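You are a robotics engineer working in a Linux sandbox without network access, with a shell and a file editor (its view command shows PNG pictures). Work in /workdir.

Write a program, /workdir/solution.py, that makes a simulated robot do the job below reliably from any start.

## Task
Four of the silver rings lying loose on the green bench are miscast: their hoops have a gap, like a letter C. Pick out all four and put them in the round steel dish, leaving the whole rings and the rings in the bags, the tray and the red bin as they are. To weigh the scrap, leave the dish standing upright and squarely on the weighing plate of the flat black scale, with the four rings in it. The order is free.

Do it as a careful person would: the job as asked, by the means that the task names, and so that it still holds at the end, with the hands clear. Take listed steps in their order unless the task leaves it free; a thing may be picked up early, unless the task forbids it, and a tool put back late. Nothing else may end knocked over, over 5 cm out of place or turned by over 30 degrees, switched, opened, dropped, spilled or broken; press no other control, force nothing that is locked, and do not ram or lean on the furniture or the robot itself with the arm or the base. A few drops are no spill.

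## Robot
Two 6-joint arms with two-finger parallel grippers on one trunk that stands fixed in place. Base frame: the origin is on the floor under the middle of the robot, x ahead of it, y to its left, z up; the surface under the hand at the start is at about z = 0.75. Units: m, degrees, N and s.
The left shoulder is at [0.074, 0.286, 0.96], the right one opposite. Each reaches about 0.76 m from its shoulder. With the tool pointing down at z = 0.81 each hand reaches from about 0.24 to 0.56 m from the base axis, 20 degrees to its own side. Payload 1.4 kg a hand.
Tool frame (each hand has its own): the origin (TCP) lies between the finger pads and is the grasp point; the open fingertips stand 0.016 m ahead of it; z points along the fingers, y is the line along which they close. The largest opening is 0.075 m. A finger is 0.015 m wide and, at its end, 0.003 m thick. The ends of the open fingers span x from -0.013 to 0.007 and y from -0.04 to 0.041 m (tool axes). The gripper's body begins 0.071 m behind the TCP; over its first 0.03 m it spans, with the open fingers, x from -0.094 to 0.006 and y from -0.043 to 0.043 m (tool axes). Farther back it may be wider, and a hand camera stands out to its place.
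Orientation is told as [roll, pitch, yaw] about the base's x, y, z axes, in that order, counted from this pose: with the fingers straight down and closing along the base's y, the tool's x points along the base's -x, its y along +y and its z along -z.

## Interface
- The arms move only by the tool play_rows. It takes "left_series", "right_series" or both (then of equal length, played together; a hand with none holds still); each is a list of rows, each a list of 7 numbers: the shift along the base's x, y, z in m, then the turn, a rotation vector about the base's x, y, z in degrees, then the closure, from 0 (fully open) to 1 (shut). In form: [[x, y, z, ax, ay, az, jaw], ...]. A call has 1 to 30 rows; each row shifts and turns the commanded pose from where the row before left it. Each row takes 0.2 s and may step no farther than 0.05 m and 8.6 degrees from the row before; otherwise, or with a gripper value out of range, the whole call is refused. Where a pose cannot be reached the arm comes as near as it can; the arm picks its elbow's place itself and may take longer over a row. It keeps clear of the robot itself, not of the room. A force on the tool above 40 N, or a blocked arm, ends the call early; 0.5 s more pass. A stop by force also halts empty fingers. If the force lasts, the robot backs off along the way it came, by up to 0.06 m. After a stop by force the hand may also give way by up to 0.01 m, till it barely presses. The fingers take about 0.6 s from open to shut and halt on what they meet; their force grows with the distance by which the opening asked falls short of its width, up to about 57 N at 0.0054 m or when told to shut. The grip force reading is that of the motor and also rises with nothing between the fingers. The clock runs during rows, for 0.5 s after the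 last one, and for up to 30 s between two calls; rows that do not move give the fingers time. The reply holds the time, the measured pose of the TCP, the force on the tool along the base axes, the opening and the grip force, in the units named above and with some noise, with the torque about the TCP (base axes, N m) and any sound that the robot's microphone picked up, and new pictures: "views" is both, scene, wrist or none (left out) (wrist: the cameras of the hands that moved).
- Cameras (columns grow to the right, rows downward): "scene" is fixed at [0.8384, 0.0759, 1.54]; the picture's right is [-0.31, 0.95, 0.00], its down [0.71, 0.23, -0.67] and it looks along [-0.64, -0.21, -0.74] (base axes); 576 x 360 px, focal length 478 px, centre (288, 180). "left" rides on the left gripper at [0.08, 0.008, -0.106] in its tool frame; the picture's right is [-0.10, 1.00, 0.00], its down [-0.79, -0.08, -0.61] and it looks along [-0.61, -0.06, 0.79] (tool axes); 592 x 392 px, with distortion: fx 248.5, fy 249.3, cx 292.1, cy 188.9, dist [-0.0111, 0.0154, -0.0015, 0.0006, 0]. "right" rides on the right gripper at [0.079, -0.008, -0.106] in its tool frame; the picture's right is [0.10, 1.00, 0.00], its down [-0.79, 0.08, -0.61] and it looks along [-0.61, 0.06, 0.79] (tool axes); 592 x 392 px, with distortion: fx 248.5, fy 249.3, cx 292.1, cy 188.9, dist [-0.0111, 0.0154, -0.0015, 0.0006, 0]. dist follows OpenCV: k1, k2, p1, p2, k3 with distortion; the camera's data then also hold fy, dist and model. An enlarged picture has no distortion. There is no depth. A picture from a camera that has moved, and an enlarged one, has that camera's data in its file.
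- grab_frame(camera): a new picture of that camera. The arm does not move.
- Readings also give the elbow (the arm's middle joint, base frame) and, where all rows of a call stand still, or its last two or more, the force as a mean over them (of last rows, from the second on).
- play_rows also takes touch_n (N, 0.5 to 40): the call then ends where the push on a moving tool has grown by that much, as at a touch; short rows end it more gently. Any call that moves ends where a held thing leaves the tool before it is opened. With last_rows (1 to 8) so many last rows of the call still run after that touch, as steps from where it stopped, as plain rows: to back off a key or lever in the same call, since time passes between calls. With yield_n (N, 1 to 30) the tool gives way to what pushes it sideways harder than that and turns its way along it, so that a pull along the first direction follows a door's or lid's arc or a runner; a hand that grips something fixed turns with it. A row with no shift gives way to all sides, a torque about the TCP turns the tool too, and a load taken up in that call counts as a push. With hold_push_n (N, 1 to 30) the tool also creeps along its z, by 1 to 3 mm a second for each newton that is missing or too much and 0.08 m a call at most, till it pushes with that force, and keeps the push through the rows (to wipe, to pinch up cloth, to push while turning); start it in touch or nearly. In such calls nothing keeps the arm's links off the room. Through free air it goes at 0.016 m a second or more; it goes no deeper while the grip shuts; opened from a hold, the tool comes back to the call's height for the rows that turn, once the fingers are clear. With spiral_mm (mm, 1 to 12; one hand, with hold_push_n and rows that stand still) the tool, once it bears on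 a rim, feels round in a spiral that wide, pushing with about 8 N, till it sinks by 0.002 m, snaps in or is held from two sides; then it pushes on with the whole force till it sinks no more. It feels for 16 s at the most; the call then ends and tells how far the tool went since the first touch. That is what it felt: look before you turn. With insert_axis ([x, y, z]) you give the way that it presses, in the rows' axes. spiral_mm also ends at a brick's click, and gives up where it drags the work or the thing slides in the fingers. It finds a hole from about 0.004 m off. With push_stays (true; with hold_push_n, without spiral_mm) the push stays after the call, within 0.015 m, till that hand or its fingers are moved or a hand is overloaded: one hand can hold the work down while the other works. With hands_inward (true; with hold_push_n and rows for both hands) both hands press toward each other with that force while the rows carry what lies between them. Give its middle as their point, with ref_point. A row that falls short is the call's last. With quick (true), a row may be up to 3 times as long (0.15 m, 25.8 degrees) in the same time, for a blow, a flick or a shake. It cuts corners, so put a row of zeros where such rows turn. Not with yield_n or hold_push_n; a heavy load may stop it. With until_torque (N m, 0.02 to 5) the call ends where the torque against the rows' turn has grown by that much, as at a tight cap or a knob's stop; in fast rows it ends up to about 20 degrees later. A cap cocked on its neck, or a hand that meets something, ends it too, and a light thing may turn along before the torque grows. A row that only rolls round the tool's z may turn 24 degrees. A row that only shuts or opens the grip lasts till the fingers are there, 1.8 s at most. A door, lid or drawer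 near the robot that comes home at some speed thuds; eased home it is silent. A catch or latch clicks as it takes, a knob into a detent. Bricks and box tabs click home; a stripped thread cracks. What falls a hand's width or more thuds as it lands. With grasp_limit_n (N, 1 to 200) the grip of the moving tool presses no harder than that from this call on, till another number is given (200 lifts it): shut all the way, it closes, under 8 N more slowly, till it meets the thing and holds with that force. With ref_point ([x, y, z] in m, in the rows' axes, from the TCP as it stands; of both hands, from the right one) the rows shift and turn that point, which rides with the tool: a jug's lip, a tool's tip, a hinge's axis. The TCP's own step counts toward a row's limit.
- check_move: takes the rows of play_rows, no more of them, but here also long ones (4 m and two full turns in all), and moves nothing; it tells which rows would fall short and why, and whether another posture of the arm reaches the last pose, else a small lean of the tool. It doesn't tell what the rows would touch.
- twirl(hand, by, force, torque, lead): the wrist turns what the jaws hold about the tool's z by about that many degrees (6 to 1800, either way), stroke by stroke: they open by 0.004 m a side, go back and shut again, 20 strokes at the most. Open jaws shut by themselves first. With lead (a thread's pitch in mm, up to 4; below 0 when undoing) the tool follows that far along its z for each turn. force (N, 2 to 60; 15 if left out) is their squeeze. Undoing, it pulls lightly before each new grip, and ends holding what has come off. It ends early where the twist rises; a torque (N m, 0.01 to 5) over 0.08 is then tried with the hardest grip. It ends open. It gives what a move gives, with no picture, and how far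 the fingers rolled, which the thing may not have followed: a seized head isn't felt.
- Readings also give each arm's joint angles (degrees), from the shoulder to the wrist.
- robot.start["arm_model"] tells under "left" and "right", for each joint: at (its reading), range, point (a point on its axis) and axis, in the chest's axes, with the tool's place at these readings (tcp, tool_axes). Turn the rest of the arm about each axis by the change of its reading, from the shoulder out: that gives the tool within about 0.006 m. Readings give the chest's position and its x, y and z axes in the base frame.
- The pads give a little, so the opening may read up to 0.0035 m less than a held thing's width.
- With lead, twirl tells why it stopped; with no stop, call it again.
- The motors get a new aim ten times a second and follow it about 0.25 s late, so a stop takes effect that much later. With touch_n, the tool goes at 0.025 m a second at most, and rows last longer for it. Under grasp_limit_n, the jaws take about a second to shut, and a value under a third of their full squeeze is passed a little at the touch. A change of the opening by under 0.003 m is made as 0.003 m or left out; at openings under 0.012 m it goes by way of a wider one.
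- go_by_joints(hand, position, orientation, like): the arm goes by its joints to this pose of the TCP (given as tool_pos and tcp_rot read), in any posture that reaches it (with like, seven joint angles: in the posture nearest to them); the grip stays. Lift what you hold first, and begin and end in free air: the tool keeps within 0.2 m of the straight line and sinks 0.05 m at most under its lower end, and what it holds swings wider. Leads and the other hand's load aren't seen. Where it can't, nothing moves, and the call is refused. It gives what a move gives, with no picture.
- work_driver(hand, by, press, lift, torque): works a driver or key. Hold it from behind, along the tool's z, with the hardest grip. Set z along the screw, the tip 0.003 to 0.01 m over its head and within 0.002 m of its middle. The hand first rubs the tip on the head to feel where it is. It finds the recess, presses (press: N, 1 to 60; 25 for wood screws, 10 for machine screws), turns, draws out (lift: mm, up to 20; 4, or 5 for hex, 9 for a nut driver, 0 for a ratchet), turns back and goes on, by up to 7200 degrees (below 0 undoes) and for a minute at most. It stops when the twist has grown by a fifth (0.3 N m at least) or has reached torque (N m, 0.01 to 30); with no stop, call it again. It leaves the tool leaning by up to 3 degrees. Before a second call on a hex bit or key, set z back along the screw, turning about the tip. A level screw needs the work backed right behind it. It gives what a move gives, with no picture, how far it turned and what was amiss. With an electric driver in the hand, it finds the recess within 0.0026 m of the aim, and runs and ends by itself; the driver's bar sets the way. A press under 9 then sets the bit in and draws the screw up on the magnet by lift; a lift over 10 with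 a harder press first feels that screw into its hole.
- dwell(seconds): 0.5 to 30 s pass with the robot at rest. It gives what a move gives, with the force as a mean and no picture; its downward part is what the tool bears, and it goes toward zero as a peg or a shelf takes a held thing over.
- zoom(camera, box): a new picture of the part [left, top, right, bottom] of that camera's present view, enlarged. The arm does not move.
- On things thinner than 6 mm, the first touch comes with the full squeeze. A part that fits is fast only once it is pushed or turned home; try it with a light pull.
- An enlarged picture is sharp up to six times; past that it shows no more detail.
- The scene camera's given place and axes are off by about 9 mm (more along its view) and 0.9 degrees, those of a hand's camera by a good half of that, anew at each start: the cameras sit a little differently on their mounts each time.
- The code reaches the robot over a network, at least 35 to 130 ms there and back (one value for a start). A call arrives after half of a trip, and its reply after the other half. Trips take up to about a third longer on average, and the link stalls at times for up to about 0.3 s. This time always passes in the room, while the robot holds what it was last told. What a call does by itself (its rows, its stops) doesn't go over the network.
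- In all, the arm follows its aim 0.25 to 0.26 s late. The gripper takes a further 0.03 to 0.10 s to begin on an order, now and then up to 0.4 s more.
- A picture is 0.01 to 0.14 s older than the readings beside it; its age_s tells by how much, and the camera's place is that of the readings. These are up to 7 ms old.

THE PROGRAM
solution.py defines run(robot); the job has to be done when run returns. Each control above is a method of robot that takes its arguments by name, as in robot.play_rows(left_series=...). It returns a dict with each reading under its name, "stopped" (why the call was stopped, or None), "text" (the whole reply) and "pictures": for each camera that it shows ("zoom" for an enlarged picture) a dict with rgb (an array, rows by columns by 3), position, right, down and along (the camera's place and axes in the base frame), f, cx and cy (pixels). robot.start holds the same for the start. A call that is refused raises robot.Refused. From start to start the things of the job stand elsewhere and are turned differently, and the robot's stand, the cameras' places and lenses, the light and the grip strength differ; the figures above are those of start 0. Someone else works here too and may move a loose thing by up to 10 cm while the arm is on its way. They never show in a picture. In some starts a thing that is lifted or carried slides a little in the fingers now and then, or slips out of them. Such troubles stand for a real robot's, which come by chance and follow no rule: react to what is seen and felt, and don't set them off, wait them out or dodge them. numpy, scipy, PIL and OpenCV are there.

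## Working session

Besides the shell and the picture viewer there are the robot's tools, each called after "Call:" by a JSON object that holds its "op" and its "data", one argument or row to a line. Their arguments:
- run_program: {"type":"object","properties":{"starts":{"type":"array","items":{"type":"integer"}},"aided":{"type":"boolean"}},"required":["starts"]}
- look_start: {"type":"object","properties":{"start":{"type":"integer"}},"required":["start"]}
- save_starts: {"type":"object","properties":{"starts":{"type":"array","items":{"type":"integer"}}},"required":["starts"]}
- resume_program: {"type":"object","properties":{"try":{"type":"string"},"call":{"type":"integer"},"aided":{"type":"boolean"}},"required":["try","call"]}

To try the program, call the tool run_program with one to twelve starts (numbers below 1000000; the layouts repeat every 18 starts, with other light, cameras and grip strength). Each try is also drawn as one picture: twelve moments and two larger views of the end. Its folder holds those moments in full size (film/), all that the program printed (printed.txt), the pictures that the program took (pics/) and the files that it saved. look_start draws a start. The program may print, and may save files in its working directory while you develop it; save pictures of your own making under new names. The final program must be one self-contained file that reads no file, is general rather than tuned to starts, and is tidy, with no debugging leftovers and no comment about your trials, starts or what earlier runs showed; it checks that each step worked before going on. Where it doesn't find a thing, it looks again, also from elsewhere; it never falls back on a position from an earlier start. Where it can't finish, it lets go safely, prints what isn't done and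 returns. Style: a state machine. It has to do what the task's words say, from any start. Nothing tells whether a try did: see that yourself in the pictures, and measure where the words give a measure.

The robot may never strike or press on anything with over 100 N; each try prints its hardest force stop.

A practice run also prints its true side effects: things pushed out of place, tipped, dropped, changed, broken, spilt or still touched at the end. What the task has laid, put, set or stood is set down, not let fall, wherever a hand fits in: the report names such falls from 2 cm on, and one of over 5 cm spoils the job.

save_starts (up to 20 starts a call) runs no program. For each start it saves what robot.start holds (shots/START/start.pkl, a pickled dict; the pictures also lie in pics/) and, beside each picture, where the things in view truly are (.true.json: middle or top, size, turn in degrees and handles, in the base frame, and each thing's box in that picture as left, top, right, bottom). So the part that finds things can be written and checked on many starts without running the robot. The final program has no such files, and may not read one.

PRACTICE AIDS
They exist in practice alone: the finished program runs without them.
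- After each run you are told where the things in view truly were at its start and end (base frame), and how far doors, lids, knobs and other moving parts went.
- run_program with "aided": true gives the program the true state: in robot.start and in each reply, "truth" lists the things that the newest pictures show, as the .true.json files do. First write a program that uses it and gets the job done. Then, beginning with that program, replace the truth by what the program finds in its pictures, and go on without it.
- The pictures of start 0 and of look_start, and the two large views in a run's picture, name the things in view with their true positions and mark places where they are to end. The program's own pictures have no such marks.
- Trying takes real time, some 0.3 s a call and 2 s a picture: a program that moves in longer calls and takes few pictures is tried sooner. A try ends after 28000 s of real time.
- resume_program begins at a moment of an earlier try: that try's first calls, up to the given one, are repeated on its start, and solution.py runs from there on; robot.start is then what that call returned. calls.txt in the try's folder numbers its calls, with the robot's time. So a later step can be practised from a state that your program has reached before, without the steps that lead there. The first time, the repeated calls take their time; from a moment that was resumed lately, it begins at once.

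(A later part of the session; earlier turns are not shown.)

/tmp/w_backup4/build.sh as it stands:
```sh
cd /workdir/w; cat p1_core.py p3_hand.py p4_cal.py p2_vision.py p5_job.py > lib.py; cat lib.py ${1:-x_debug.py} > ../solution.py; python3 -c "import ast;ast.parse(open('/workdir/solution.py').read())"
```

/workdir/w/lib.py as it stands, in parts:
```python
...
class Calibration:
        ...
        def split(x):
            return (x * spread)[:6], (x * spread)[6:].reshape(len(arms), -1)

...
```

```bash
cd /workdir/w; cat p4_cal.py p2_vision.py
```

```text
class Calibration:
    """Corrects the cameras and the arms by matching the bench's mottled pattern
    between the fixed camera and the hand cameras."""

    STEP = 0.0015
    HALF_PATCH = 16
    SCENE_SPREAD = np.repeat([0.006, 0.6], 3)

    def __init__(self, scene):
        self.scene = scene
        self.error = np.zeros(6)
        self.grid = level_grid((0.05, -0.6), (0.8, 0.55), self.STEP, BENCH_Z)
        self.records = {}
        self.map = self.pattern(scene)

    def pattern(self, view):
        """The bench's pattern seen from above, and where it is seen."""
        bare = (view.grey < view.bench_grey + 0.11) & (view.light > 25)
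        bare = cv2.erode(bare.astype(np.float32), np.ones((7, 7)))
        seen = (view.sample(bare, self.grid) > 0.99) & (view.steepness(self.grid) > 0.4)
        seen = seen.astype(np.float32)
        tone = view.sample(np.log(view.grey), self.grid) * seen
        fine, coarse = (blur(tone, s) / (blur(seen, s) + 1e-4) for s in (1.2, 8))
        return (fine - coarse) * seen, seen

    def matches(self, view, reach):
        """Pairs of rays, from a hand camera and from the fixed one, to the same spots of the bench."""
        (tone, seen), (known, mapped) = self.pattern(view), self.map
        half, wide = self.HALF_PATCH, self.HALF_PATCH + reach
        here, there = [], []
        for i in range(wide, tone.shape[0] - wide, half + 4):
            for j in range(wide, tone.shape[1] - wide, half + 4):
                patch = np.s_[i - half:i + half + 1, j - half:j + half + 1]
                if seen[patch].mean() < 0.8 or mapped[patch].mean() < 0.7:
                    continue
                fit = cv2.matchTemplate(known[i - wide:i + wide + 1, j - wide:j + wide + 1],
                                        tone[patch], cv2.TM_CCOEFF_NORMED)
                a, b = np.unravel_index(fit.argmax(), fit.shape)
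                if fit[a, b] < 0.55 or min(a, b) == 0 or max(a, b) == 2 * reach:
                    continue
                fine = [(p[2] - p[0]) / (4 * p[1] - 2 * p[0] - 2 * p[2] + 1e-9)
                        for p in (fit[a - 1:a + 2, b], fit[a, b - 1:b + 2])]
                here.append(self.grid[i, j])
                there.append(self.grid[i, j] + self.STEP * np.array([a + fine[0] - reach, b + fine[1] - reach, 0]))
        return view.rays(np.reshape(here, (-1, 3))), self.scene.rays(np.reshape(there, (-1, 3)))

    def locate(self, view, reaches):
        """Moves a hand view to where its picture fits the map; returns the matches that agree, or None."""
        first, motion = view.pose, np.zeros(6)
        spread = np.repeat([0.01, 3.0], 3) * reaches[0] / 30
        for reach in reaches:
            own, fixed = self.matches(view, reach)
            if len(own) < 12:
                view.pose = first
                return None
            spots = meet_level(self.scene.pose, fixed, BENCH_Z)

            def misses(x):
                return 1000 * (meet_level(first @ nudge(x * spread), own, BENCH_Z) - spots)

            for softness in (reach / 3, reach / 10):
                motion = least_squares(lambda x: np.r_[misses(x).ravel(), x], motion,
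                                       loss="cauchy", f_scale=max(softness, 0.7)).x
            view.pose = first @ nudge(motion * spread)
        good = np.linalg.norm(misses(motion), axis=1) < 2
        if good.sum() < 12 or good.mean() < 0.6:
            view.pose = first
            return None
        return own[good], fixed[good]

    def add(self, arm, joints, view, pairs):
        some = np.linspace(0, len(pairs[0]) - 1, min(len(pairs[0]), 60)).astype(int)
        self.records.setdefault(arm, []).append((joints, view.read, pairs[0][some], pairs[1][some]))

    def refit(self):
        """Fits the errors of the fixed camera and of the arms to all matches so far."""
        arms = list(self.records)
        spread = np.concatenate([self.SCENE_SPREAD] + [arm.SPREAD for arm in arms])

        def split(x):
            return (x * spread)[:6], (x * spread)[6:].reshape(len(arms), -1)

        def misses(x):
            scene_error, arm_errors = split(x)
            scene = self.scene.read @ nudge(scene_error)
            out = [x]
            for arm, error in zip(arms, arm_errors):
                records, mount = self.records[arm], nudge(error[6:12])
                out.append(arm.tip_misses(error))
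                for fix, (_, read, own, fixed) in zip(arm.corrections([r[0] for r in records], error), records):
                    gap = meet_level(fix @ read @ mount, own, BENCH_Z) - meet_level(scene, fixed, BENCH_Z)
                    out.append(gap.ravel() / 0.002)
            return np.concatenate(out)

        start = np.concatenate([self.error] + [arm.error for arm in arms]) / spread
        self.error, arm_errors = split(least_squares(misses, start, loss="soft_l1", f_scale=2).x)
        for arm, error in zip(arms, arm_errors):
            arm.error = error
        self.scene.pose = self.scene.read @ nudge(self.error)
        self.map = self.pattern(self.scene)


# ---------------------------------------------------------------- things

def ring_spots(view):
    """Where a view shows something of metal, of a ring's size, lying alone on the bench."""
    grid = level_grid(*WORK_AREA, 0.001, BENCH_Z + Ring.MIDDLE)
    pixels = view.focal[0] / (view.pose[2, 3] - BENCH_Z)
    metal = view.sample(view.metal * view.lit(0.006 * pixels + 2), grid, 1.0)
    broad = cv2.morphologyEx(metal, cv2.MORPH_OPEN, disc(15))
    unseen = ~view.shows(grid) | (view.steepness(grid) < 0.6)
    covered = cv2.dilate(((broad > 0.25) | unseen).astype(np.uint8), disc(5)) > 0
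    bench_edge = cv2.morphologyEx(cv2.dilate(metal, np.ones((3, 5))), cv2.MORPH_OPEN, np.ones((1, 45)))
    fine = np.where(covered, 0, metal - np.maximum(broad, 1.3 * bench_edge))
    blobs = cv2.morphologyEx((fine > 0.22).astype(np.uint8), cv2.MORPH_CLOSE, disc(7))
    near_unseen = cv2.dilate(unseen.astype(np.uint8), disc(9)) > 0
    count, labels = cv2.connectedComponents(blobs)
    spots = []
    for label in range(1, count):
        blob = labels == label
        middle, radius = cv2.minEnclosingCircle(np.argwhere(blob).astype(np.float32))
        if 5 < radius < 18 and fine[blob].max() > 0.4 and fine[blob].sum() > 12 and not near_unseen[blob].any():
            spots.append(grid[0, 0, :2] + 0.001 * np.array(middle))
    return spots


class Ring:
    """A ring lying flat, fitted by its upper edge. `yaw` points from its gap to its head.
    Given an earlier fit of it, only its place is sought."""

    MIDDLE, HEIGHT = 0.006, 0.014
    END = 136.5

    def __init__(self, view, near, earlier=None):
        middle = level(near, BENCH_Z + self.MIDDLE)
        self.view = view
        pixels = view.focal[0] / view.rays(middle)[2]
        lit = view.lit(0.005 * pixels)
        self.silver = blur((view.grey - view.bench_grey) * lit, 3e-4 * pixels)
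        rough, self.ridge = (blur(view.metal * lit, s) - blur(view.metal * lit, 3.7 * s) for s in (7e-4 * pixels, 4e-4 * pixels))
        shifts = level_grid((-0.012, -0.012), (0.0125, 0.0125), 0.001, 0.0).reshape(-1, 3)
        moves = view.project(middle + shifts) - view.project(middle)
        hoop = np.linspace(-self.END, self.END, 28)
        guesses = []
        for shape in [earlier.place[2:]] if earlier else product(range(0, 360, 12), (0.008, 0.009, 0.0105)):
            curves = view.project(self.edge([*near, *shape], hoop)) + moves[:, None]
            scores = cv2.remap(rough, curves.astype(np.float32), None, cv2.INTER_LINEAR).mean(1)
            guesses.append((scores.max(), *(near + shifts[scores.argmax(), :2]), *shape))
        unit = np.array([0.0007, 0.0007, 0, 0] if earlier else [0.0007, 0.0007, 8, 0.0005])
        self.fit, self.place = max((self.polish(guess[1:], unit) for guess in sorted(guesses)[-3:]), key=lambda r: r[0])
        self.xy, self.yaw, self.radius = self.place[:2], self.place[2], self.place[3]
        self.found = self.fit > 0.2 and 0.007 < self.radius < 0.012

    def edge(self, place, angles):
        x, y, yaw, radius = place
        cos, sin = heading(angles)
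        half_width = 0.0018 + 0.0049 * ((1 + cos) / 2) ** 3.3
        axes = turn([0, 0, yaw]) @ turn([0, -13, 0])
        return np.stack([radius * cos, radius * sin, half_width], -1) @ axes.T + [x, y, BENCH_Z + 0.004]

    def polish(self, guess, unit):
        hoop = np.linspace(-self.END, self.END, 50)
        beyond = np.outer([-1, 1], self.END + np.arange(4, 21, 4)).ravel()
        weights = np.r_[np.full(len(hoop), 1 / len(hoop)), np.full(len(beyond), -0.3 / len(beyond))]

        def misfit(x):
            return -self.view.sample(self.ridge, self.edge(guess + x * unit, np.r_[hoop, beyond])[None])[0] @ weights

        best = minimize(misfit, np.zeros(4), method="Nelder-Mead",
                        options={"initial_simplex": np.eye(5, 4), "xatol": 0.05})
        return -best.fun, guess + best.x * unit

    def contrast(self, points):
        """The silver at a grid of points, less what runs straight along the base's y like the bench's edge."""
        lines = [self.view.sample(self.silver, points + [0, 0.002 * k, 0]) for k in range(-12, 13)]
        return lines[12] - np.percentile(lines, 65, axis=0)

    def is_open(self):
        """Whether silver is met all along the fitted hoop, and none on the way out through its gap."""
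        points = self.edge(self.place, np.linspace(-125, 125, 40))[None]
        least, usual = np.percentile(self.view.sample(self.silver, points), [8, 50])
        outward = np.arange(0.6 * self.radius, self.radius + 0.005, 3e-4)
        fan = self.xy + heading(self.yaw + 180 + np.arange(-33, 34, 3)).T[:, None] * outward[:, None]
        gap = np.percentile(self.contrast(level(fan, BENCH_Z + 0.004)).max(1), 20)
        self.dbg = np.array([usual, least / usual, gap / usual, np.median(self.contrast(points)) / usual])
        return min(least, np.median(self.contrast(points))) > 0.55 * usual and gap < 0.4 * usual


class StandingRing:
    """A ring that has fallen onto its head: from above, a solid patch of silver. `yaw` runs along its axis."""

    radius = 0.011

    def __init__(self, view, near, earlier=None):
        step = 0.0005
        grid = level_grid(near - 0.025, near + 0.025, step, BENCH_Z + Ring.MIDDLE)
        silver = view.sample(view.metal * view.lit(0.005 * view.focal[0] / view.rays(grid[0, 0])[2]), grid) > 0.6
        count, labels = cv2.connectedComponents(cv2.morphologyEx(silver.astype(np.uint8), cv2.MORPH_CLOSE, disc(3)))
        inner = distance(grid[..., :2], near) < 0.012
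        cells = np.argwhere(labels == 1 + np.bincount(labels[inner], minlength=count + 1)[1:].argmax())
        self.found = 60e-6 < len(cells) * step ** 2 < 300e-6
        if self.found:
            self.xy = grid[0, 0, :2] + step * cells.mean(0)
            self.yaw = bearing(np.linalg.eigh(np.cov(cells.T))[1][:, 0])
            self.found = bool(earlier) or len(cells) > 0.75 * cv2.contourArea(cv2.convexHull(cells))


class Outline:
    """A thing that is found by the outline of its top. `place` holds the top's middle
    and a rotation vector; `support` is the share of the outline that the last views bore out."""

    FOUND = 0.4

    def __init__(self):
        self.place = np.array([0, 0, BENCH_Z + self.HEIGHT, 0, 0, 0])
        self.support = 0.0
        self.points, self.normals = self.outline()

    @property
    def xy(self):
        return self.place[:2].copy()

    @property
    def pose(self):
        return nudge(self.place)

    def own(self, points):
        return carry_points(np.linalg.inv(self.pose), points)

    def beside(self, xy):
        """How far a place is outside the outline, seen from above."""
        return self.outside(self.own(level(xy, self.place[2]))[:2])

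    def find(self, views):
        """Searches the whole work area for edges that run along the outline."""
        step, half = 0.002, 0.12
        depth = self.outside(level_grid((-half, -half), (half + step / 2,) * 2, step, 0.0)[..., :2])
        stencil = np.stack(np.gradient(np.tanh(depth / 0.003)), -1)
        found = []
        for base in self.BASES:
            grid = level_grid(WORK_AREA[0] - 0.02, WORK_AREA[1] + 0.08, step, base + self.HEIGHT)
            slopes, weights = 0.0, 0.5
            for view in views:
                slope = -np.stack(np.gradient(blur(view.sample(self.tone(view), grid), 1.2)), -1)
                weight = (view.shows(grid) * np.clip(10 * view.steepness(grid) - 5, 0, 1))[..., None]
                slopes = slopes + weight * slope / (np.linalg.norm(slope, axis=-1, keepdims=True) + 0.04)
                weights = weights + weight
            for yaw in self.YAWS:
                spin = cv2.getRotationMatrix2D((half / step,) * 2, yaw, 1)
                turned = cv2.warpAffine(stencil, spin, depth.shape) @ turn([0, 0, yaw])[:2, :2].T
                score = sum(cv2.filter2D((slopes / weights)[..., k], -1, turned[..., k]) for k in (0, 1))
                found.append((score.max(), *grid.reshape(-1, 3)[score.argmax()], 0, 0, yaw))
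        self.place = np.array(max(found)[1:])
        return self.refine(views)

    def refine(self, views, free=None):
        """Draws the outline to the edges in the views, changing the entries `free` of its place.
        Blur makes a thing look a little larger; by how many pixels is fitted as well."""
        free, self.support = free or self.FREE, 0.0
        unit = np.repeat([0.001, 1.0], 3)[free]
        for reach in (0.012, 0.006, 0.003, 0.002):
            eyes, edges, pixels, indices = map(np.concatenate, zip(*(self.edges(view, reach) for view in views)))
            if len(edges) < 10:
                return self
            before = self.place.copy()

            def misses(change):
                self.place[free] = before[free] + change[1:] * unit
                eye, edge = self.own(eyes), self.own(edges)
                beyond = self.outside((eye - (edge - eye) * (eye[:, 2:] / (edge - eye)[:, 2:]))[:, :2])
                return beyond * pixels - 0.5 - 0.07 * change[0]

            left = misses(least_squares(lambda change: np.r_[misses(change), 0.1 * change], np.zeros(len(free) + 1),
                                        loss="cauchy", f_scale=max(200 * reach, 0.7)).x)
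        self.support = len(set(indices[abs(left) < 1 + 0.0005 * pixels])) / len(self.points)
        return self

    def edges(self, view, reach):
        """Where the tone drops across the outline: the camera's place, the spots,
        the pixels to a metre across the outline there, and the spots' numbers."""
        across = np.arange(-reach - 0.001, reach + 0.0011, 0.00025)
        probes = carry_points(self.pose, level(self.points[:, None] + across[:, None] * self.normals[:, None], 0.0))
        profile = view.sample(self.tone(view), probes)
        drop = np.minimum(profile[:, :-8] - profile[:, 8:], 1)
        good = np.flatnonzero((drop.max(1) > 0.2) & (view.shows(probes) & (view.steepness(probes) > 0.45)).all(1))
        best = (drop[good] * (1 - 0.5 * (across[4:-4] / reach) ** 2)).argmax(1)
        near = abs(np.arange(drop.shape[1]) - best[:, None]) < 8
        peak = np.maximum(drop[good] - 0.7 * drop[good, best, None], 0) * near + 1e-9
        spots = np.einsum("ij,ijk->ik", peak / peak.sum(1, keepdims=True), probes[good, 4:-4])
        pixels = distance(view.project(probes[good, 0]), view.project(probes[good, -1])) / np.ptp(across)
        return np.tile(view.pose[:3, 3], (len(good), 1)), spots, pixels, good


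class Scale(Outline):
    """Its x axis points toward the end with the display."""

    HALF, CORNER, HEIGHT = np.array([0.1097, 0.0842]), 0.019, 0.015
    PAN, DISPLAY = np.array([-0.018, 0, 0.003]), 0.076
    FREE, BASES, YAWS = [0, 1, 5], [BENCH_Z], range(0, 180, 4)
    facing = None

    @property
    def pan(self):
        return carry_points(self.pose, self.PAN)

    def tone(self, view):
        return view.metal

    def outline(self):
        along = np.linspace(-1, 1, 25)[:, None]
        sides = np.array([[1, 0], [0, 1], [-1, 0], [0, -1]])
        points = np.concatenate([side * self.HALF + along * side[::-1] * (self.HALF - self.CORNER) for side in sides])
        return points, np.repeat(sides, len(along), 0)

    def outside(self, xy):
        return np.max(abs(xy) - self.HALF, -1)

    def find(self, views):
        """Which end has the display is told once, by its bright edge, before the dish can hide the ends."""
        def glow(side):
            lines = [[(side * (self.DISPLAY + across), y, 0) for y in np.linspace(-0.027, 0.027, 28)] for across in (-0.007, 0.007)]
            points = carry_points(self.pose, np.array(lines))
            steps = [np.diff(view.sample(view.light, points), axis=0)[0, view.shows(points).all(0)] for view in views]
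            return np.median(np.concatenate(steps + [[30.0]]))

        if super().find(views).support >= self.FOUND:
            if self.facing is None:
                self.facing = self.place[5] + 180 * (glow(-1) > glow(1))
            self.place[5] = self.facing + wrap(self.place[5] - self.facing, 180)
        return self


class Dish(Outline):
    RIM, FLOOR, HEIGHT, DEPTH, FLARE, WEIGHT = 0.076, 0.064, 0.042, 0.028, 17.0, 3.1
    FREE, BASES, YAWS = [0, 1], [BENCH_Z, BENCH_Z + Scale.HEIGHT + Scale.PAN[2]], [0]

    def tone(self, view):
        return view.metal + 0.6 * np.log(blur(view.rgb[..., 0], 0.6) + 8)

    def outline(self):
        normals = heading(np.arange(0, 360, 4)).T
        return self.RIM * normals, normals

    def outside(self, xy):
        return np.linalg.norm(xy, axis=-1) - self.RIM

    def find(self, views):
        """The dish stands level on the bench or the scale, unless the views show that it leans."""
        super().find(views).refine(views, [0, 1, 2, 3, 4])
        if np.linalg.norm(self.place[3:]) < 5:
            self.place[2:] = min(self.BASES, key=lambda z: abs(z + self.HEIGHT - self.place[2])) + self.HEIGHT, 0, 0, 0
        return self.refine(views)

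    def contents(self, view):
        """Where on its floor a close view shows rings: hoops of fine edges on the smooth steel."""
        own = level_grid((-0.07, -0.07), (0.07, 0.07), 0.0005, Ring.MIDDLE - self.DEPTH)
        grid, eye = carry_points(self.pose, own), self.own(view.pose[:3, 3])
        tone = np.log(view.sample(view.light, grid) + 10)
        floor = cv2.erode(view.shows(grid).astype(np.uint8), disc(11)) > 0
        for z, radius in ((-self.DEPTH, self.FLOOR - 0.0035), (0.0, self.RIM - 0.005)):
            floor &= np.linalg.norm((eye + (own - eye) * (z - eye[2]) / (own[0, 0, 2] - eye[2]))[..., :2], axis=-1) < radius
        edges = cv2.dilate(np.clip(abs(blur(tone, 0.8) - blur(tone, 1.8)) * floor / 0.02 - 1, 0, 1), disc(7))
        hoop, middle = (cv2.circle(np.zeros((45, 45), np.float32), (22, 22), radius, 1, width)
                        for radius, width in ((18, 3), (6, -1)))
        rings = []
        self.dbg = [edges.copy(), None, []]
        while True:
            score = cv2.filter2D(edges, -1, hoop / hoop.sum() - 0.2 * middle / middle.sum(), borderType=cv2.BORDER_CONSTANT)
            self.dbg[2].append(score.max())
            if score.max() < 0.55:
                return rings
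            rings.append(own.reshape(-1, 3)[score.argmax(), :2])
            edges[distance(own[..., :2], rings[-1]) < 0.0145] = 0
```

```bash
cd /workdir/w; cat p5_job.py; cat x_debug.py x_fault.py
```

```text
# ---------------------------------------------------------------- planning

def lowest(pose, opening):
    return carry_points(pose, gripper_points(opening))[:, 2].min()


def raised(pose, height):
    return backed(pose, pose[2, 3] + height)


def standing(axes, xy, z, opening):
    """The tool pose with the fingers' ends above xy and their lowest corner at the height z."""
    pose = frame(axes, level(xy, 0.0) - axes @ [-0.001, 0, TIP - 0.003])
    return shifted(pose, [0, 0, z - lowest(pose, opening)])


def room(points, dish=None, scale=None, rings=()):
    """The distance from each set of points to the robot's trunk and the things named; below 0 inside."""
    def gap(beside, above):
        inside = np.minimum(np.maximum(beside, above), 0)
        return (np.hypot(np.maximum(beside, 0), np.maximum(above, 0)) + inside).min(-1)

    gaps = [gap(points[..., 0] - TRUNK_FRONT, abs(points[..., 2] - np.mean(TRUNK_Z)) - np.ptp(TRUNK_Z) / 2)]
    if dish:
        own = dish.own(points)
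        inset = np.interp(own[..., 2], [-dish.DEPTH, 0], [dish.RIM - dish.FLOOR, 0])
        gaps.append(gap(abs(dish.outside(own[..., :2]) + inset) - 0.002, own[..., 2]))
    if scale:
        own = scale.own(points)
        gaps.append(gap(scale.outside(own[..., :2]) - 0.002, own[..., 2] - scale.PAN[2]))
    gaps += [gap(distance(points[..., :2], ring) - 0.012, points[..., 2] - BENCH_Z - Ring.HEIGHT) for ring in rings]
    return np.min(gaps, axis=0)


def crowding(poses, opening, *things):
    """A cost for coming down to each pose with little room for the gripper."""
    own = np.concatenate([gripper_points(opening) - [0, 0, back] for back in np.linspace(0, 0.045, 4)])
    gaps = room(np.array([carry_points(pose, own) for pose in poses]), *things)
    return 12 * np.maximum(1 - gaps / 0.015, 0) ** 2 + BARRED * (gaps < 0.002)


def screening(hand, poses, point, *things):
    """A cost for each pose from which the trunk or a thing is in the way of a look at a point."""
    lines = np.array([np.linspace(point, (pose @ hand.mount)[:3, 3], 40)[1:] for pose in poses])
    return 14 * np.maximum(1 - room(lines, *things) / 0.02, 0) ** 2


def cheapest(hand, poses, costs, rise=0.0):
    """The reachable pose of least cost, with that cost; strained joints and long ways count too."""
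    joints, short = hand.solve(poses)
    if rise:
        short = np.maximum(short, hand.solve([raised(pose, rise) for pose in poses])[1])
    strain = np.maximum(1 - np.minimum(joints - hand.low, hand.high - joints) / 8, 0) ** 2
    costs = costs + 2 * strain.sum(1) + (abs(joints - hand.joints).max(1) / 200) ** 2 + BARRED * (short > 5e-4)
    if costs.min() >= BARRED:
        raise OutOfReach("no free pose is in reach")
    return poses[costs.argmin()], costs.min()


def plan_look(hand, point, span, dish, scale, roll=None):
    """A pose that has the hand's camera above a point, at the distance `span`."""
    out = bearing(point[:2] - hand.shoulder)
    poses, costs = [], []
    for twist in range(-100, 101, 20):
        for lean, toward in [(0, 0), (10, out), (20, out), (30, out), (12, 180), (24, 180)]:
            axes = attitude(out + twist, lean, toward)
            sight = axes @ turn([0, -15, 0])[:, 2]
            poses.append(frame(axes, point - span * sight - axes @ hand.mount[:3, 3]))
            costs.append((np.degrees(np.arccos(-sight[2])) / 15) ** 2 + (0 if roll is None else abs(twist - roll) / 30))
    aside = [thing if thing.beside(point[:2]) > 0 else None for thing in (dish, scale)]
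    return cheapest(hand, poses, costs + crowding(poses, FULL_OPENING) + screening(hand, poses, point, *aside))[0]


def plan_pinch(hand, ring, opening, dish, scale, others):
    """A pose with the fingertips on the bench on both sides of a ring, best across its gap's axis."""
    choices = np.array([(twist, lean) for twist in range(0, 360, 10) for lean in (-25, -17, -9, 0, 9, 17, 25, 30)])
    poses = [standing(attitude(ring.yaw + twist, lean, ring.yaw + twist), ring.xy, BENCH_Z, opening)
             for twist, lean in choices]
    costs = ((wrap(choices[:, 0], 180) / 22) ** 2 + (choices[:, 1] / 15) ** 2
             + crowding(poses, opening, dish, scale, others)
             + screening(hand, [raised(pose, HOVER) for pose in poses], level(ring.xy, BENCH_Z + Ring.MIDDLE), dish) / 4)
    return cheapest(hand, poses, costs, dish.place[2] + CLEARANCE - BENCH_Z)[0]


def plan_lay(hand, opening, dish, taken):
    """A pose with the fingertips just above a free place of the dish's floor."""
    out = bearing(dish.xy - hand.shoulder)
    floor = dish.place[2] - dish.DEPTH
    choices = [(0.028 * heading(way), twist, lean)
               for way in range(0, 360, 30) for twist in range(-90, 91, 30) for lean in (0, 10, 20, 28, 35, 42)]
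    poses = [standing(attitude(out + twist, lean, out), dish.xy + place, floor + 0.003, opening)
             for place, twist, lean in choices]
    costs = [(lean / 20) ** 2 * (1 + abs(twist) / 90) + 15 * max([1 - distance(place, other) / 0.038 for other in taken] + [0])
             for place, twist, lean in choices]
    return cheapest(hand, poses, costs + crowding(poses, opening, dish), dish.DEPTH + CLEARANCE)[0]


def plan_shift(hand, dish, scale):
    """Poses with the dish's wall between the fingers: where it stands, and on the weighing plate."""
    def best_grip(top, side, rise):
        out = bearing(hand.shoulder - top[:2, 3])
        poses, costs = [], []
        for way in range(-90, 91, 10):
            axes = attitude(out + way + side * 90, dish.FLARE, out + way + 180)
            rim = level((dish.RIM - 0.001) * heading(out + way), 0.0)
            poses.append(top @ frame(axes, rim - axes @ [-0.005, 0, TIP - 0.019]))
            costs.append((way / 60) ** 2)
        return cheapest(hand, poses, costs + crowding(poses, RIM_OPENING, None, scale), rise)

    plans, weighing = [], frame(np.eye(3), scale.pan + [0, 0, dish.HEIGHT])
    for side in (-1, 1):
        try:
            plans.append((best_grip(dish.pose, side, 0.035), best_grip(weighing, side, 0.02)))
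        except OutOfReach:
            continue
    if not plans:
        raise OutOfReach("the dish cannot be taken to the scale")
    pick, put = min(plans, key=lambda plan: plan[0][1] + plan[1][1])
    return pick[0], put[0]


# ---------------------------------------------------------------- the job

class Job:
    """A state machine: each state is a method that returns the next one.
    The dish goes onto the scale while it is empty, so that nothing can spill from it."""

    RINGS = 4
    MOST_TROUBLES, MOST_SEARCHES, MOST_SHIFTS = 14, 3, 6
    CENTRED, STILL_CENTRED = 0.0045, 0.007      # for the empty dish, and with rings in it
    ROLLS = (None, None, 60, -60)       # the side from which a ring is inspected, search by search
    # For the right hand; position, then yaw, lean and the lean's bearing.
    PARK = ([0.24, -0.36, 0.99], (0, 0, 0))
    SURVEY = (([0.27, -0.19, 0.93], (0, 14, 180)), ([0.26, 0.02, 0.91], (0, 20, 140)), ([0.27, -0.02, 0.88], (80, 0, 0)),
              ([0.36, -0.16, 0.87], (100, 15, 200)), ([0.39, 0.04, 0.95], (5, 17, 45)), ([0.41, -0.15, 0.95], (-20, 0, 0)))

    def __init__(self, robot):
        self.robot = robot
        self.hand, self.idle = Hand(robot, "right"), Hand(robot, "left")
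        self.calibration, self.dish, self.scale = None, Dish(), Scale()
        self.spots, self.passed, self.laid = [], [], []     # places to inspect, inspected, taken in the dish
        self.lost = []                                      # where rings were taken that are not yet laid
        self.way = []                                       # the poses through which a held thing has come
        self.ring = self.grasp = self.target = None
        self.weighed = False
        self.released = self.searches = self.shifts = self.troubles = 0

    def run(self):
        state = self.map_bench
        while state:
            try:
                state = state()
            except (Trouble, self.robot.Refused) as trouble:
                print(f"{state.__name__}: {trouble}")
                self.troubles += 1
                if self.troubles > self.MOST_TROUBLES:
                    state = self.finish
                else:
                    state = self.change_hands if isinstance(trouble, OutOfReach) else self.recover

    # ------------------------------------------------------------ looking

    def post(self, hand, position, angles):
        side = 1 if hand.name == "right" else -1
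        return frame(attitude(*np.multiply(angles, [side, 1, side])), np.multiply(position, [1, side, 1]))

    def scene(self):
        view = View(self.robot.grab_frame(camera="scene")["pictures"]["scene"])
        if self.calibration:
            view.pose = self.calibration.scene.pose
        return view

    def calibrate(self, view, joints, reaches):
        pairs = self.calibration.locate(self.hand.place(view, joints), reaches)
        if pairs:
            self.calibration.add(self.hand, joints, view, pairs)
            self.calibration.refit()
        self.hand.place(view, joints)
        return bool(pairs)

    def look(self):
        view = self.hand.picture()
        self.calibrate(view, self.hand.joints, (8,))
        self.note_spots(view)
        return view

    def look_at(self, point, span, roll=None):
        self.hand.travel(plan_look(self.hand, point, span, self.dish, self.scale, roll))
        return self.look()

    def note_spots(self, view):
        for spot in ring_spots(view):
            if (all(distance(spot, known) > 0.02 for known in self.spots + self.passed)
                    and min(self.dish.beside(spot), self.scale.beside(spot)) > 0):
                self.spots.append(spot)

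    def forget(self, spot):
        self.spots = [other for other in self.spots if distance(other, spot) > 0.02]

    def enlarge(self, view, xy):
        return self.hand.close_up(view, level(xy, BENCH_Z + Ring.MIDDLE), 0.03)

    def may_have_slipped_to(self, xy):
        """Whether a place is near the way of a ring that did not get into the dish."""
        return any(distance(xy, start) + distance(xy, self.dish.xy) < distance(start, self.dish.xy) + 0.1 for start in self.lost)

    def track(self, thing, *views, free=None):
        """Makes sure that the dish or the scale is still about where it was, and returns its level shift."""
        before = thing.place[:3].copy()
        if thing.refine(views, free).support < 0.25 or distance(before, thing.place[:3]) > 0.02:
            raise Trouble(f"the {type(thing).__name__.lower()} is not where it was")
        thing.place[2] = before[2]
        return thing.place[:3] - before

    # ------------------------------------------------------------ holding

    def take(self, force):
        self.hand.set_jaws(0.0, grasp_limit_n=force)
        self.check_hold()
        self.way = [self.grasp]

    def check_hold(self):
        if self.hand.is_empty():
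            raise Trouble("nothing is in the fingers")

    def bring(self, goal, pace, tolerance=None):
        """Takes what the hand holds to a pose."""
        self.hand.move(goal, pace=pace, rest=2)
        self.check_hold()
        if tolerance:
            self.hand.settle(goal, tolerance)
        self.way.append(goal)

    def let_go(self):
        """Takes back what has not got to its place, opens the fingers a little and draws back."""
        hand, way, self.way = self.hand, self.way, []
        if way and not hand.is_empty():
            hand.move(*way[::-1], pace=0.01, rest=2)
        hand.load = 0.0
        if hand.closure == 1:
            hand.set_jaws(hand.width + 0.012)
        hand.rise()

    # ------------------------------------------------------------ states: taking stock

    def map_bench(self):
        for hand in (self.idle, self.hand):
            hand.travel(self.post(hand, *self.PARK))
        self.calibration = self.calibration or Calibration(self.scene())
        return self.survey

    def survey(self):
        """Looks over the bench, each time from somewhat other places."""
        hand, shots = self.hand, []
        offset = 0.03 * (self.searches > 0) * level(heading(120 * self.searches + 90), 0.3)
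        self.searches += 1
        poses = np.array([self.post(hand, position + offset, angles) for position, angles in self.SURVEY])
        for pose in poses[hand.solve(poses)[1] < 0.01]:
            hand.travel(pose)
            shots.append((hand.picture(), hand.joints))
        hand.measure_tips([view for view, _ in shots])
        missed = [shot for shot in shots if not self.calibrate(*shot, (30, 6))]
        missed = [shot for shot in missed if not self.calibrate(*shot, (30, 6))]
        if len(missed) > len(shots) - 3:
            raise Trouble("the bench's pattern is not recognised")
        hand.travel(self.post(hand, *self.PARK))
        views = [hand.place(*shot) for shot in shots] + [self.scene()]
        if min(self.dish.find(views).support, self.scale.find(views).support) < Outline.FOUND:
            raise Trouble("the dish or the scale is not found")
        self.spots, self.passed = [], []
        for view in views:
            self.note_spots(view)
        return self.size_up

    def size_up(self):
        """Looks at the scale and sees whether the dish stands on the middle of its plate."""
        dish, scale, self.weighed = self.dish, self.scale, False
        view = self.look_at(scale.place[:3], 0.39)
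        self.track(scale, view)
        if distance(dish.xy, scale.pan[:2]) < 0.03:
            self.track(dish, view)
        tolerance = self.STILL_CENTRED if self.laid or self.shifts > 2 else self.CENTRED
        self.weighed = distance(dish.place[:3], scale.pan + [0, 0, dish.HEIGHT]) < tolerance
        return self.count if self.weighed or self.shifts >= self.MOST_SHIFTS else self.grip_dish

    def count(self):
        """Counts the rings in the dish; the bench is searched while some are missing."""
        dish = self.dish
        view = self.look_at(dish.place[:3], 0.3)
        self.track(dish, view)
        self.laid = dish.contents(self.hand.close_up(view, dish.place[:3] - [0, 0, 0.02], 0.075))
        if len(self.laid) >= self.RINGS and (self.released >= self.RINGS or not self.spots):
            return self.finish
        if self.spots:
            return self.inspect
        return self.survey if self.searches < self.MOST_SEARCHES else self.finish

    # ------------------------------------------------------------ states: the dish

    def grip_dish(self):
        hand = self.hand
        self.grasp, self.target = plan_shift(hand, self.dish, self.scale)
        hand.travel(raised(self.grasp, 0.035), RIM_OPENING)
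        correction = self.track(self.dish, self.look(), free=[0, 1, 2])
        self.grasp, self.target = shifted(self.grasp, correction), shifted(self.target, correction)
        for height, tolerance in ((0.025, 0.003), (0.0, 0.0015)):
            hand.move(raised(self.grasp, height), pace=0.012)
            hand.settle(raised(self.grasp, height), tolerance)
        self.take(200)
        return self.shift_dish

    def shift_dish(self):
        hand, dish = self.hand, self.dish
        self.shifts += 1
        grip = np.linalg.inv(dish.pose) @ self.grasp
        hand.load, hand.load_point = dish.WEIGHT, carry_points(np.linalg.inv(grip), np.array([0, 0, -dish.DEPTH]))
        self.bring(shifted(grip, level(dish.xy, self.scale.pan[2] + dish.HEIGHT + 0.02)), 0.008, 0.003)
        self.bring(shifted(self.target, [0, 0, 0.02]), 0.015, 0.003)
        return self.set_down

    def set_down(self):
        self.bring(self.target, 0.005)
        self.hand.load, self.way = 0.0, []
        self.hand.move(self.target, pace=0.005, rest=2)
        self.let_go()
        self.dish.place = np.r_[self.scale.pan + [0, 0, Dish.HEIGHT], 0, 0, 0]
        return self.size_up

    # ------------------------------------------------------------ states: a ring

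    def inspect(self):
        """Looks closely at the nearest thing that may be a ring."""
        if not self.spots:
            return self.size_up
        spot = min(self.spots, key=lambda xy: xy[0])
        try:
            view = self.look_at(level(spot, BENCH_Z + Ring.MIDDLE), 0.22, self.ROLLS[self.searches % len(self.ROLLS)])
        except OutOfReach:
            self.forget(spot)
            self.passed.append(spot)
            return self.inspect
        self.forget(spot)
        spot = min(ring_spots(view) + [spot], key=lambda xy: distance(xy, spot) or 0.02)
        view = self.enlarge(view, spot)
        self.ring = Ring(view, spot)
        if self.ring.found and self.ring.is_open():
            return self.approach
        self.ring = StandingRing(view, spot)
        if self.ring.found and self.may_have_slipped_to(spot):
            return self.approach
        self.passed.append(spot)
        return self.inspect

    def approach(self):
        """Hovers over the ring and makes sure that it is still there."""
        hand, ring = self.hand, self.ring
        opening = 2 * ring.radius + 0.018
        self.forget(ring.xy)
        plan_lay(hand, opening, self.dish, self.laid)
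        self.grasp = plan_pinch(hand, ring, opening, self.dish, self.scale, self.spots + self.passed)
        hand.travel(raised(self.grasp, HOVER), opening)
        self.ring = type(ring)(self.enlarge(self.look(), ring.xy), ring.xy, ring)
        self.forget(ring.xy)
        if not self.ring.found:
            return self.inspect
        self.grasp = shifted(self.grasp, level(self.ring.xy - ring.xy, 0.0))
        return self.pinch

    def pinch(self):
        hand = self.hand
        for height, tolerance in ((0.018, 0.0025), (0.003, 0.0015)):
            goal = raised(self.grasp, height)
            hand.move(goal, pace=0.01)
            hand.settle(goal, tolerance)
        hand.touch_down(goal)
        self.lost.append(self.ring.xy)
        self.take(20)
        return self.carry

    def carry(self):
        """Brings the ring over the dish, a little higher than the rim, and makes sure where the dish is."""
        hand, dish = self.hand, self.dish
        self.bring(raised(self.grasp, dish.place[2] + CLEARANCE - BENCH_Z), 0.015, 0.004)
        self.target = plan_lay(hand, hand.width + 0.012, dish, self.laid)
        self.bring(raised(self.target, dish.DEPTH + CLEARANCE), 0.025)
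        self.target = shifted(self.target, self.track(dish, self.look(), self.scene()))
        return self.lay

    def lay(self):
        self.bring(raised(self.target, 0.012), 0.012, 0.003)
        self.bring(self.target, 0.008)
        self.way, self.searches, self.released = [], 0, self.released + 1
        self.lost.pop()
        self.laid.append(carry_points(self.target, np.array([0, 0, TIP]))[:2] - self.dish.xy)
        self.let_go()
        return self.size_up if len(self.laid) >= self.RINGS else self.inspect

    # ------------------------------------------------------------ states: trouble and the end

    def recover(self):
        self.let_go()
        return self.survey if self.calibration else self.map_bench

    def change_hands(self):
        self.let_go()
        self.hand, self.idle = self.idle, self.hand
        self.searches = 0
        return self.map_bench

    def finish(self):
        for step in (self.let_go, lambda: self.hand.travel(self.post(self.hand, *self.PARK))):
            try:
                step()
            except (Trouble, self.robot.Refused) as trouble:
                print(f"finish: {trouble}")
        if len(self.laid) < self.RINGS:
            print(f"Not done: only {len(self.laid)} of the {self.RINGS} miscast rings are seen in the dish.")
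        if not self.weighed:
            print("Not done: the dish does not stand squarely on the weighing plate.")


import pickle, time, traceback
LOG = []
np.set_printoptions(precision=1, suppress=True, linewidth=170)
class Spy:
    def __init__(s, robot): s.r = robot; s.start = robot.start; s.Refused = robot.Refused; s.n = 0; s.job = None; s.state = ''; s.clock = 0
    def __getattr__(s, name):
        def call(**kw):
            r = getattr(s.r, name)(**kw); s.n += 1; s.clock = r.get('clock', s.clock)
            e = dict(n=s.n, call=name, state=s.state, kw=kw, reply=r)
            if s.job: e.update(hand=s.job.hand.name, error=s.job.hand.error.copy(), command=s.job.hand.command.copy(), joints=s.job.hand.joints.copy(), width=s.job.hand.width)
            LOG.append(e)
            odd = [k + ': ' + str(v) for k, v in r.items() if 'reach' in k or 'sound' in k or 'heard' in k]
            if r.get('stopped') or odd: note('   ! %d %s %s %s' % (s.n, s.state, str(r.get('stopped'))[:150], [o[:150] for o in odd]))
            return r
        return call
NOTES = []; LAST = []
_init = Ring.__init__
def _noted(s, *a): _init(s, *a); LAST[:] = [s]
Ring.__init__ = _noted
def note(t): NOTES.append(t)
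def run(robot):
    spy = Spy(robot); job = Job(spy); spy.job = job; seq = []
    def wrapped(name):
        f = getattr(job, name)
        def g(*a):
            spy.state = name; extra = ''
            try: nxt = f(*a)
            except Exception as ex:
                note('%d %s RAISED %s' % (spy.n, name, str(ex)[:120])); seq.append(name[:3].upper()); raise
            finally:
                LOG.append(dict(call='state', state=name, dish=job.dish.place.copy(), scale=job.scale.place.copy(), ring=LAST[-1].place.copy() if LAST else None, grasp=job.grasp, target=job.target, scene=job.calibration and job.calibration.scene.pose))
            h = job.hand
            if name in ('inspect', 'approach') and job.ring is not None: r = LAST[-1]; op = r.is_open(); extra = '%s y%.0f r%.1f f%.2f %s %s' % ((r.xy * 1e3).round(1), r.yaw, r.radius * 1e3, r.fit, (r.dbg * 100).astype(int), op) + (' STANDING %s y%.0f' % (job.ring.xy * 1e3, job.ring.yaw) if isinstance(job.ring, StandingRing) and job.ring.found else '')
            if name == 'survey': extra = 'dish %s %.2f scale %s %.1f %.2f spots %s mount %s' % (job.dish.place * [1e3, 1e3, 1e3, 1, 1, 1], job.dish.support, job.scale.xy * 1e3, wrap(job.scale.place[5]), job.scale.support, (np.array(job.spots) * 1e3).round().astype(int).tolist(), h.error[6:9] * 1e3)
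            if name == 'pinch': extra = 'w %.1f lean %.0f rel %.0f' % (h.width * 1e3, np.degrees(np.arccos(min(1,-job.grasp[2, 2]))), wrap(bearing(job.grasp[:2, 1]) - 90 - job.ring.yaw, 180))
            if name in ('carry', 'grip_dish'): extra = 'w %.1f dish %s %.2f lean %.0f' % (h.width * 1e3, job.dish.place[:3] * 1e3, job.dish.support, np.degrees(np.arccos(min(1, -job.target[2, 2]))))
            if name == 'count': extra = 'dish %s %.2f scores %s' % (job.dish.place[:3] * 1e3, job.dish.support, (np.array(job.dish.dbg[2]) * 100).astype(int))
            if name == 'size_up': extra = 'off %s dish %.2f scale %.2f' % ((job.dish.place[:3] - job.scale.pan - [0, 0, .042]) * 1e3, job.dish.support, job.scale.support)
            note('%d %.0fs %s %s' % (spy.n, spy.clock, name, extra)); seq.append(name[:3])
            return nxt
        g.__name__ = name
        setattr(job, name, g)
    for name in STATES: wrapped(name)
    try: job.run()
    except Exception: print(traceback.format_exc()[-600:])
    print(' '.join(seq).replace('ins app pin car lay', 'R'), '| %d calls %.0f s' % (spy.n, spy.clock))
    open('notes.txt', 'w').write('\n'.join(NOTES) + '\n')
    pickle.dump(dict(log=LOG, start=robot.start), open('log.pkl', 'wb'))
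STATES = ['map_bench', 'survey', 'inspect', 'count', 'approach', 'pinch', 'carry', 'lay', 'size_up', 'grip_dish', 'shift_dish', 'set_down', 'recover', 'change_hands', 'finish']


FAULTS = {'carry': 3}
_plain = Spy.__getattr__
def _faulty(s, name):
    call = _plain(s, name)
    if name != 'play_rows': return call
    def play(**kw):
        key = s.job.hand.name + '_series' if s.job else None
        rows = kw.get(key)
        if rows and FAULTS.get(s.state, 0) > 0 and len(rows) >= 10 and s.n > s.__dict__.get('last', -99) + 8 and not s.job.hand.is_empty():
            rng = np.random.default_rng(int(s.clock * 1000) + int(abs(s.start['left_tool_pos'][0]) * 1e5))
            if rng.random() < (0.35 if len(s.job.way) == 1 else 0.9):
                k = int(rng.integers(len(rows) // 4, len(rows) - 3)); rows = [list(r) for r in rows]
                for r in rows[k:k + SPAN]: r[6] = 1 - (s.job.hand.width + WIDE) / FULL_OPENING
                FAULTS[s.state] -= 1; s.last = s.n; kw = dict(kw, **{key: rows})
                note('   FAULT at call %d row %d of %d' % (s.n + 1, k, len(rows)))
        return call(**kw)
    return play
SPAN, WIDE = 2, 0.008
Spy.__getattr__ = _faulty
```

```bash
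cd /workdir/w; head -c 3000 truths.txt; ls /workdir/shots | head -30; ls /workdir/runs | tail -8
```

```text
--- 0 [0.2692, 0.0419, 1.0068] [0.3187, -0.2313, 1.0091] [-0.0001, 0.0001, 0.9598] [0.8384 0.0759 1.54  ] [-0.6357 -0.2099 -0.7428] 477.8
    ('bench scale', (0.43, 0.08, 0.759)) [0.17, 0.22, 0.018] 90.0 0
    ('bench scale pan', (0.412, 0.08, 0.768)) [0.146, 0.14] 90.0 None
    ('bench scale tare button', (0.516, 0.135, 0.769)) None None None
    ('domed ring', (0.573, -0.401, 0.758)) [0.02, 0.019, 0.013] 106.0 151
    ('faceted band ring', (0.514, 0.211, 0.759)) [0.019, 0.018, 0.006] -20.0 90
    ('miscast open ring', (0.192, -0.124, 0.754)) [0.019, 0.02, 0.013] 10.0 14
    ('miscast open ring', (0.194, 0.093, 0.754)) [0.017, 0.018, 0.013] -27.0 15
    ('miscast open ring', (0.306, -0.158, 0.754)) [0.019, 0.02, 0.013] 73.0 14
    ('miscast open ring', (0.328, -0.062, 0.754)) [0.021, 0.023, 0.013] -152.0 12
    ('slim ring', (0.34, -0.299, 0.752)) [0.021, 0.019, 0.004] 90.0 2
    ('slim ring', (0.506, -0.461, 0.752)) [0.022, 0.02, 0.004] 112.0 1
    ('slim ring', (0.536, -0.419, 0.756)) [0.022, 0.02, 0.004] -109.0 154
    ('small signet ring', (0.518, -0.433, 0.755)) [0.022, 0.019, 0.01] -38.0 163
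    ('small signet ring', (0.547, -0.423, 0.762)) [0.022, 0.019, 0.01] -27.0 15
    ('small signet ring', (0.548, -0.415, 0.753)) [0.025, 0.022, 0.01] 124.0 171
    ('steel weighing dish', (0.458, -0.232, 0.771)) [0.15, 0.146, 0.042] -57.0 0
--- 1 [0.301, 0.1374, 0.9831] [0.3066, -0.1282, 0.9833] [-0.0, 0.0001, 0.9601] [1.0326 0.1094 1.3971] [-0.7587 -0.1877 -0.6239] 494.5
    ('bench scale', (0.53, 0.13, 0.759)) [0.17, 0.22, 0.018] 90.0 0
    ('bench scale pan', (0.512, 0.13, 0.768)) [0.146, 0.14] 90.0 None
    ('bench scale tare button', (0.616, 0.185, 0.769)) None None None
    ('faceted band ring', (0.598, 0.309, 0.757)) [0.021, 0.02, 0.006] -83.0 28
    ('faceted band ring', (0.607, 0.302, 0.756)) [0.02, 0.019, 0.006] -31.0 160
    ('faceted band ring', (0.614, 0.261, 0.759)) [0.019, 0.018, 0.006] -20.0 90
    ('faceted band ring', (0.621, 0.297, 0.767)) [0.019, 0.018, 0.006] -58.0 39
    ('faceted band ring', (0.623, 0.292, 0.763)) [0.021, 0.02, 0.006] 12.0 48
    ('faceted band ring', (0.623, 0.305, 0.767)) [0.019, 0.018, 0.006] 132.0 128
    ('faceted band ring', (0.632, 0.28, 0.759)) [0.019, 0.018, 0.006] -42.0 132
    ('miscast open ring', (0.23, 0.073, 0.754)) [0.017, 0.018, 0.013] 76.0 15
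    ('miscast open ring', (0.355, 0.091, 0.754)) [0.019, 0.02, 0.013] -11.0 14
    ('miscast open ring', (0.388, -0.102, 0.754)) [0.021, 0.023, 0.013] 154.0 12
    ('miscast open ring', (0.411, -0.054, 0.754)) [0.019, 0.02, 0.013] 14.0 14
    ('slim ring', (0.44, -0.249, 0.752)) [0.021, 0.019, 0.004] 90.0 2
    ('steel weighing dish', (0.576, -0.117, 0.771)) [0.15, 0.146, 0.042] -4.0 0
--- 2 [0.2677, 0.0567, 0.9837] [0.3366, -0.2052, 0.9836] [0.0001, 0.0001, 0.96] [ 0.8114 -0.0203  1.6107] [-0.5306 -0.0353 -0.8469] 476.0
    ('bench scale', (0.48, 0.13, 0.759)) [0.17, 0.22, 0.018] 90.0 0
    ('bench scale pan', (0.462, 0.13, 0.768)) [0.146, 0.14] 90.0 None0
1
10
11
12
13
14
15
16
17
2
3
4
5
6
7
8
9
014_start151
015_start200
015_start201
015_start202
015_start204
016_start200
016_start201
016_start202
```

```bash
cd /workdir/w; cat > t45.py <<'E'
import re, numpy as np
lay=None; D={}
for l in open('truths.txt'):
    if l.startswith('---'): lay=int(l.split()[1]); D[lay]=[]; continue
    m=re.match(r"\s+\('(.*?)', \((.*?)\)\)",l)
    if m: D[lay].append((m[1],np.array(eval(m[2]))))
for k,v in D.items():
    pan=[p for n,p in v if n=='bench scale pan'][0][:2]
    C=[p[:2] for n,p in v if 'miscast' in n]
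    others=[(n,p[:2]) for n,p in v if 'ring' in n and 'miscast' not in n]
    d=np.linalg.norm
    best=min(((d(p-c)+d(p-pan)-d(c-pan),n) for c in C for n,p in others))
    print(k,len(C),'%.3f'%best[0],best[1])
E
python3 t45.py
```

```text
0 4 0.270 slim ring
1 4 0.279 slim ring
2 4 0.142 slim ring
3 4 0.165 slim ring
4 4 0.168 slim ring
5 4 0.078 slim ring
6 4 0.143 slim ring
7 4 0.148 slim ring
8 4 0.267 slim ring
9 4 0.271 slim ring
10 4 0.163 slim ring
11 4 0.322 faceted band ring
12 4 0.187 slim ring
13 4 0.243 small signet ring
14 4 0.246 slim ring
15 4 0.187 slim ring
16 4 0.299 slim ring
17 4 0.264 slim ring
```

```bash
cd /workdir/w; cat x_debug.py x_fault.py > /tmp/tail_fault.py; sh build.sh /tmp/tail_fault.py; wc -l ../solution.py
```

```text
1268 ../solution.py
```

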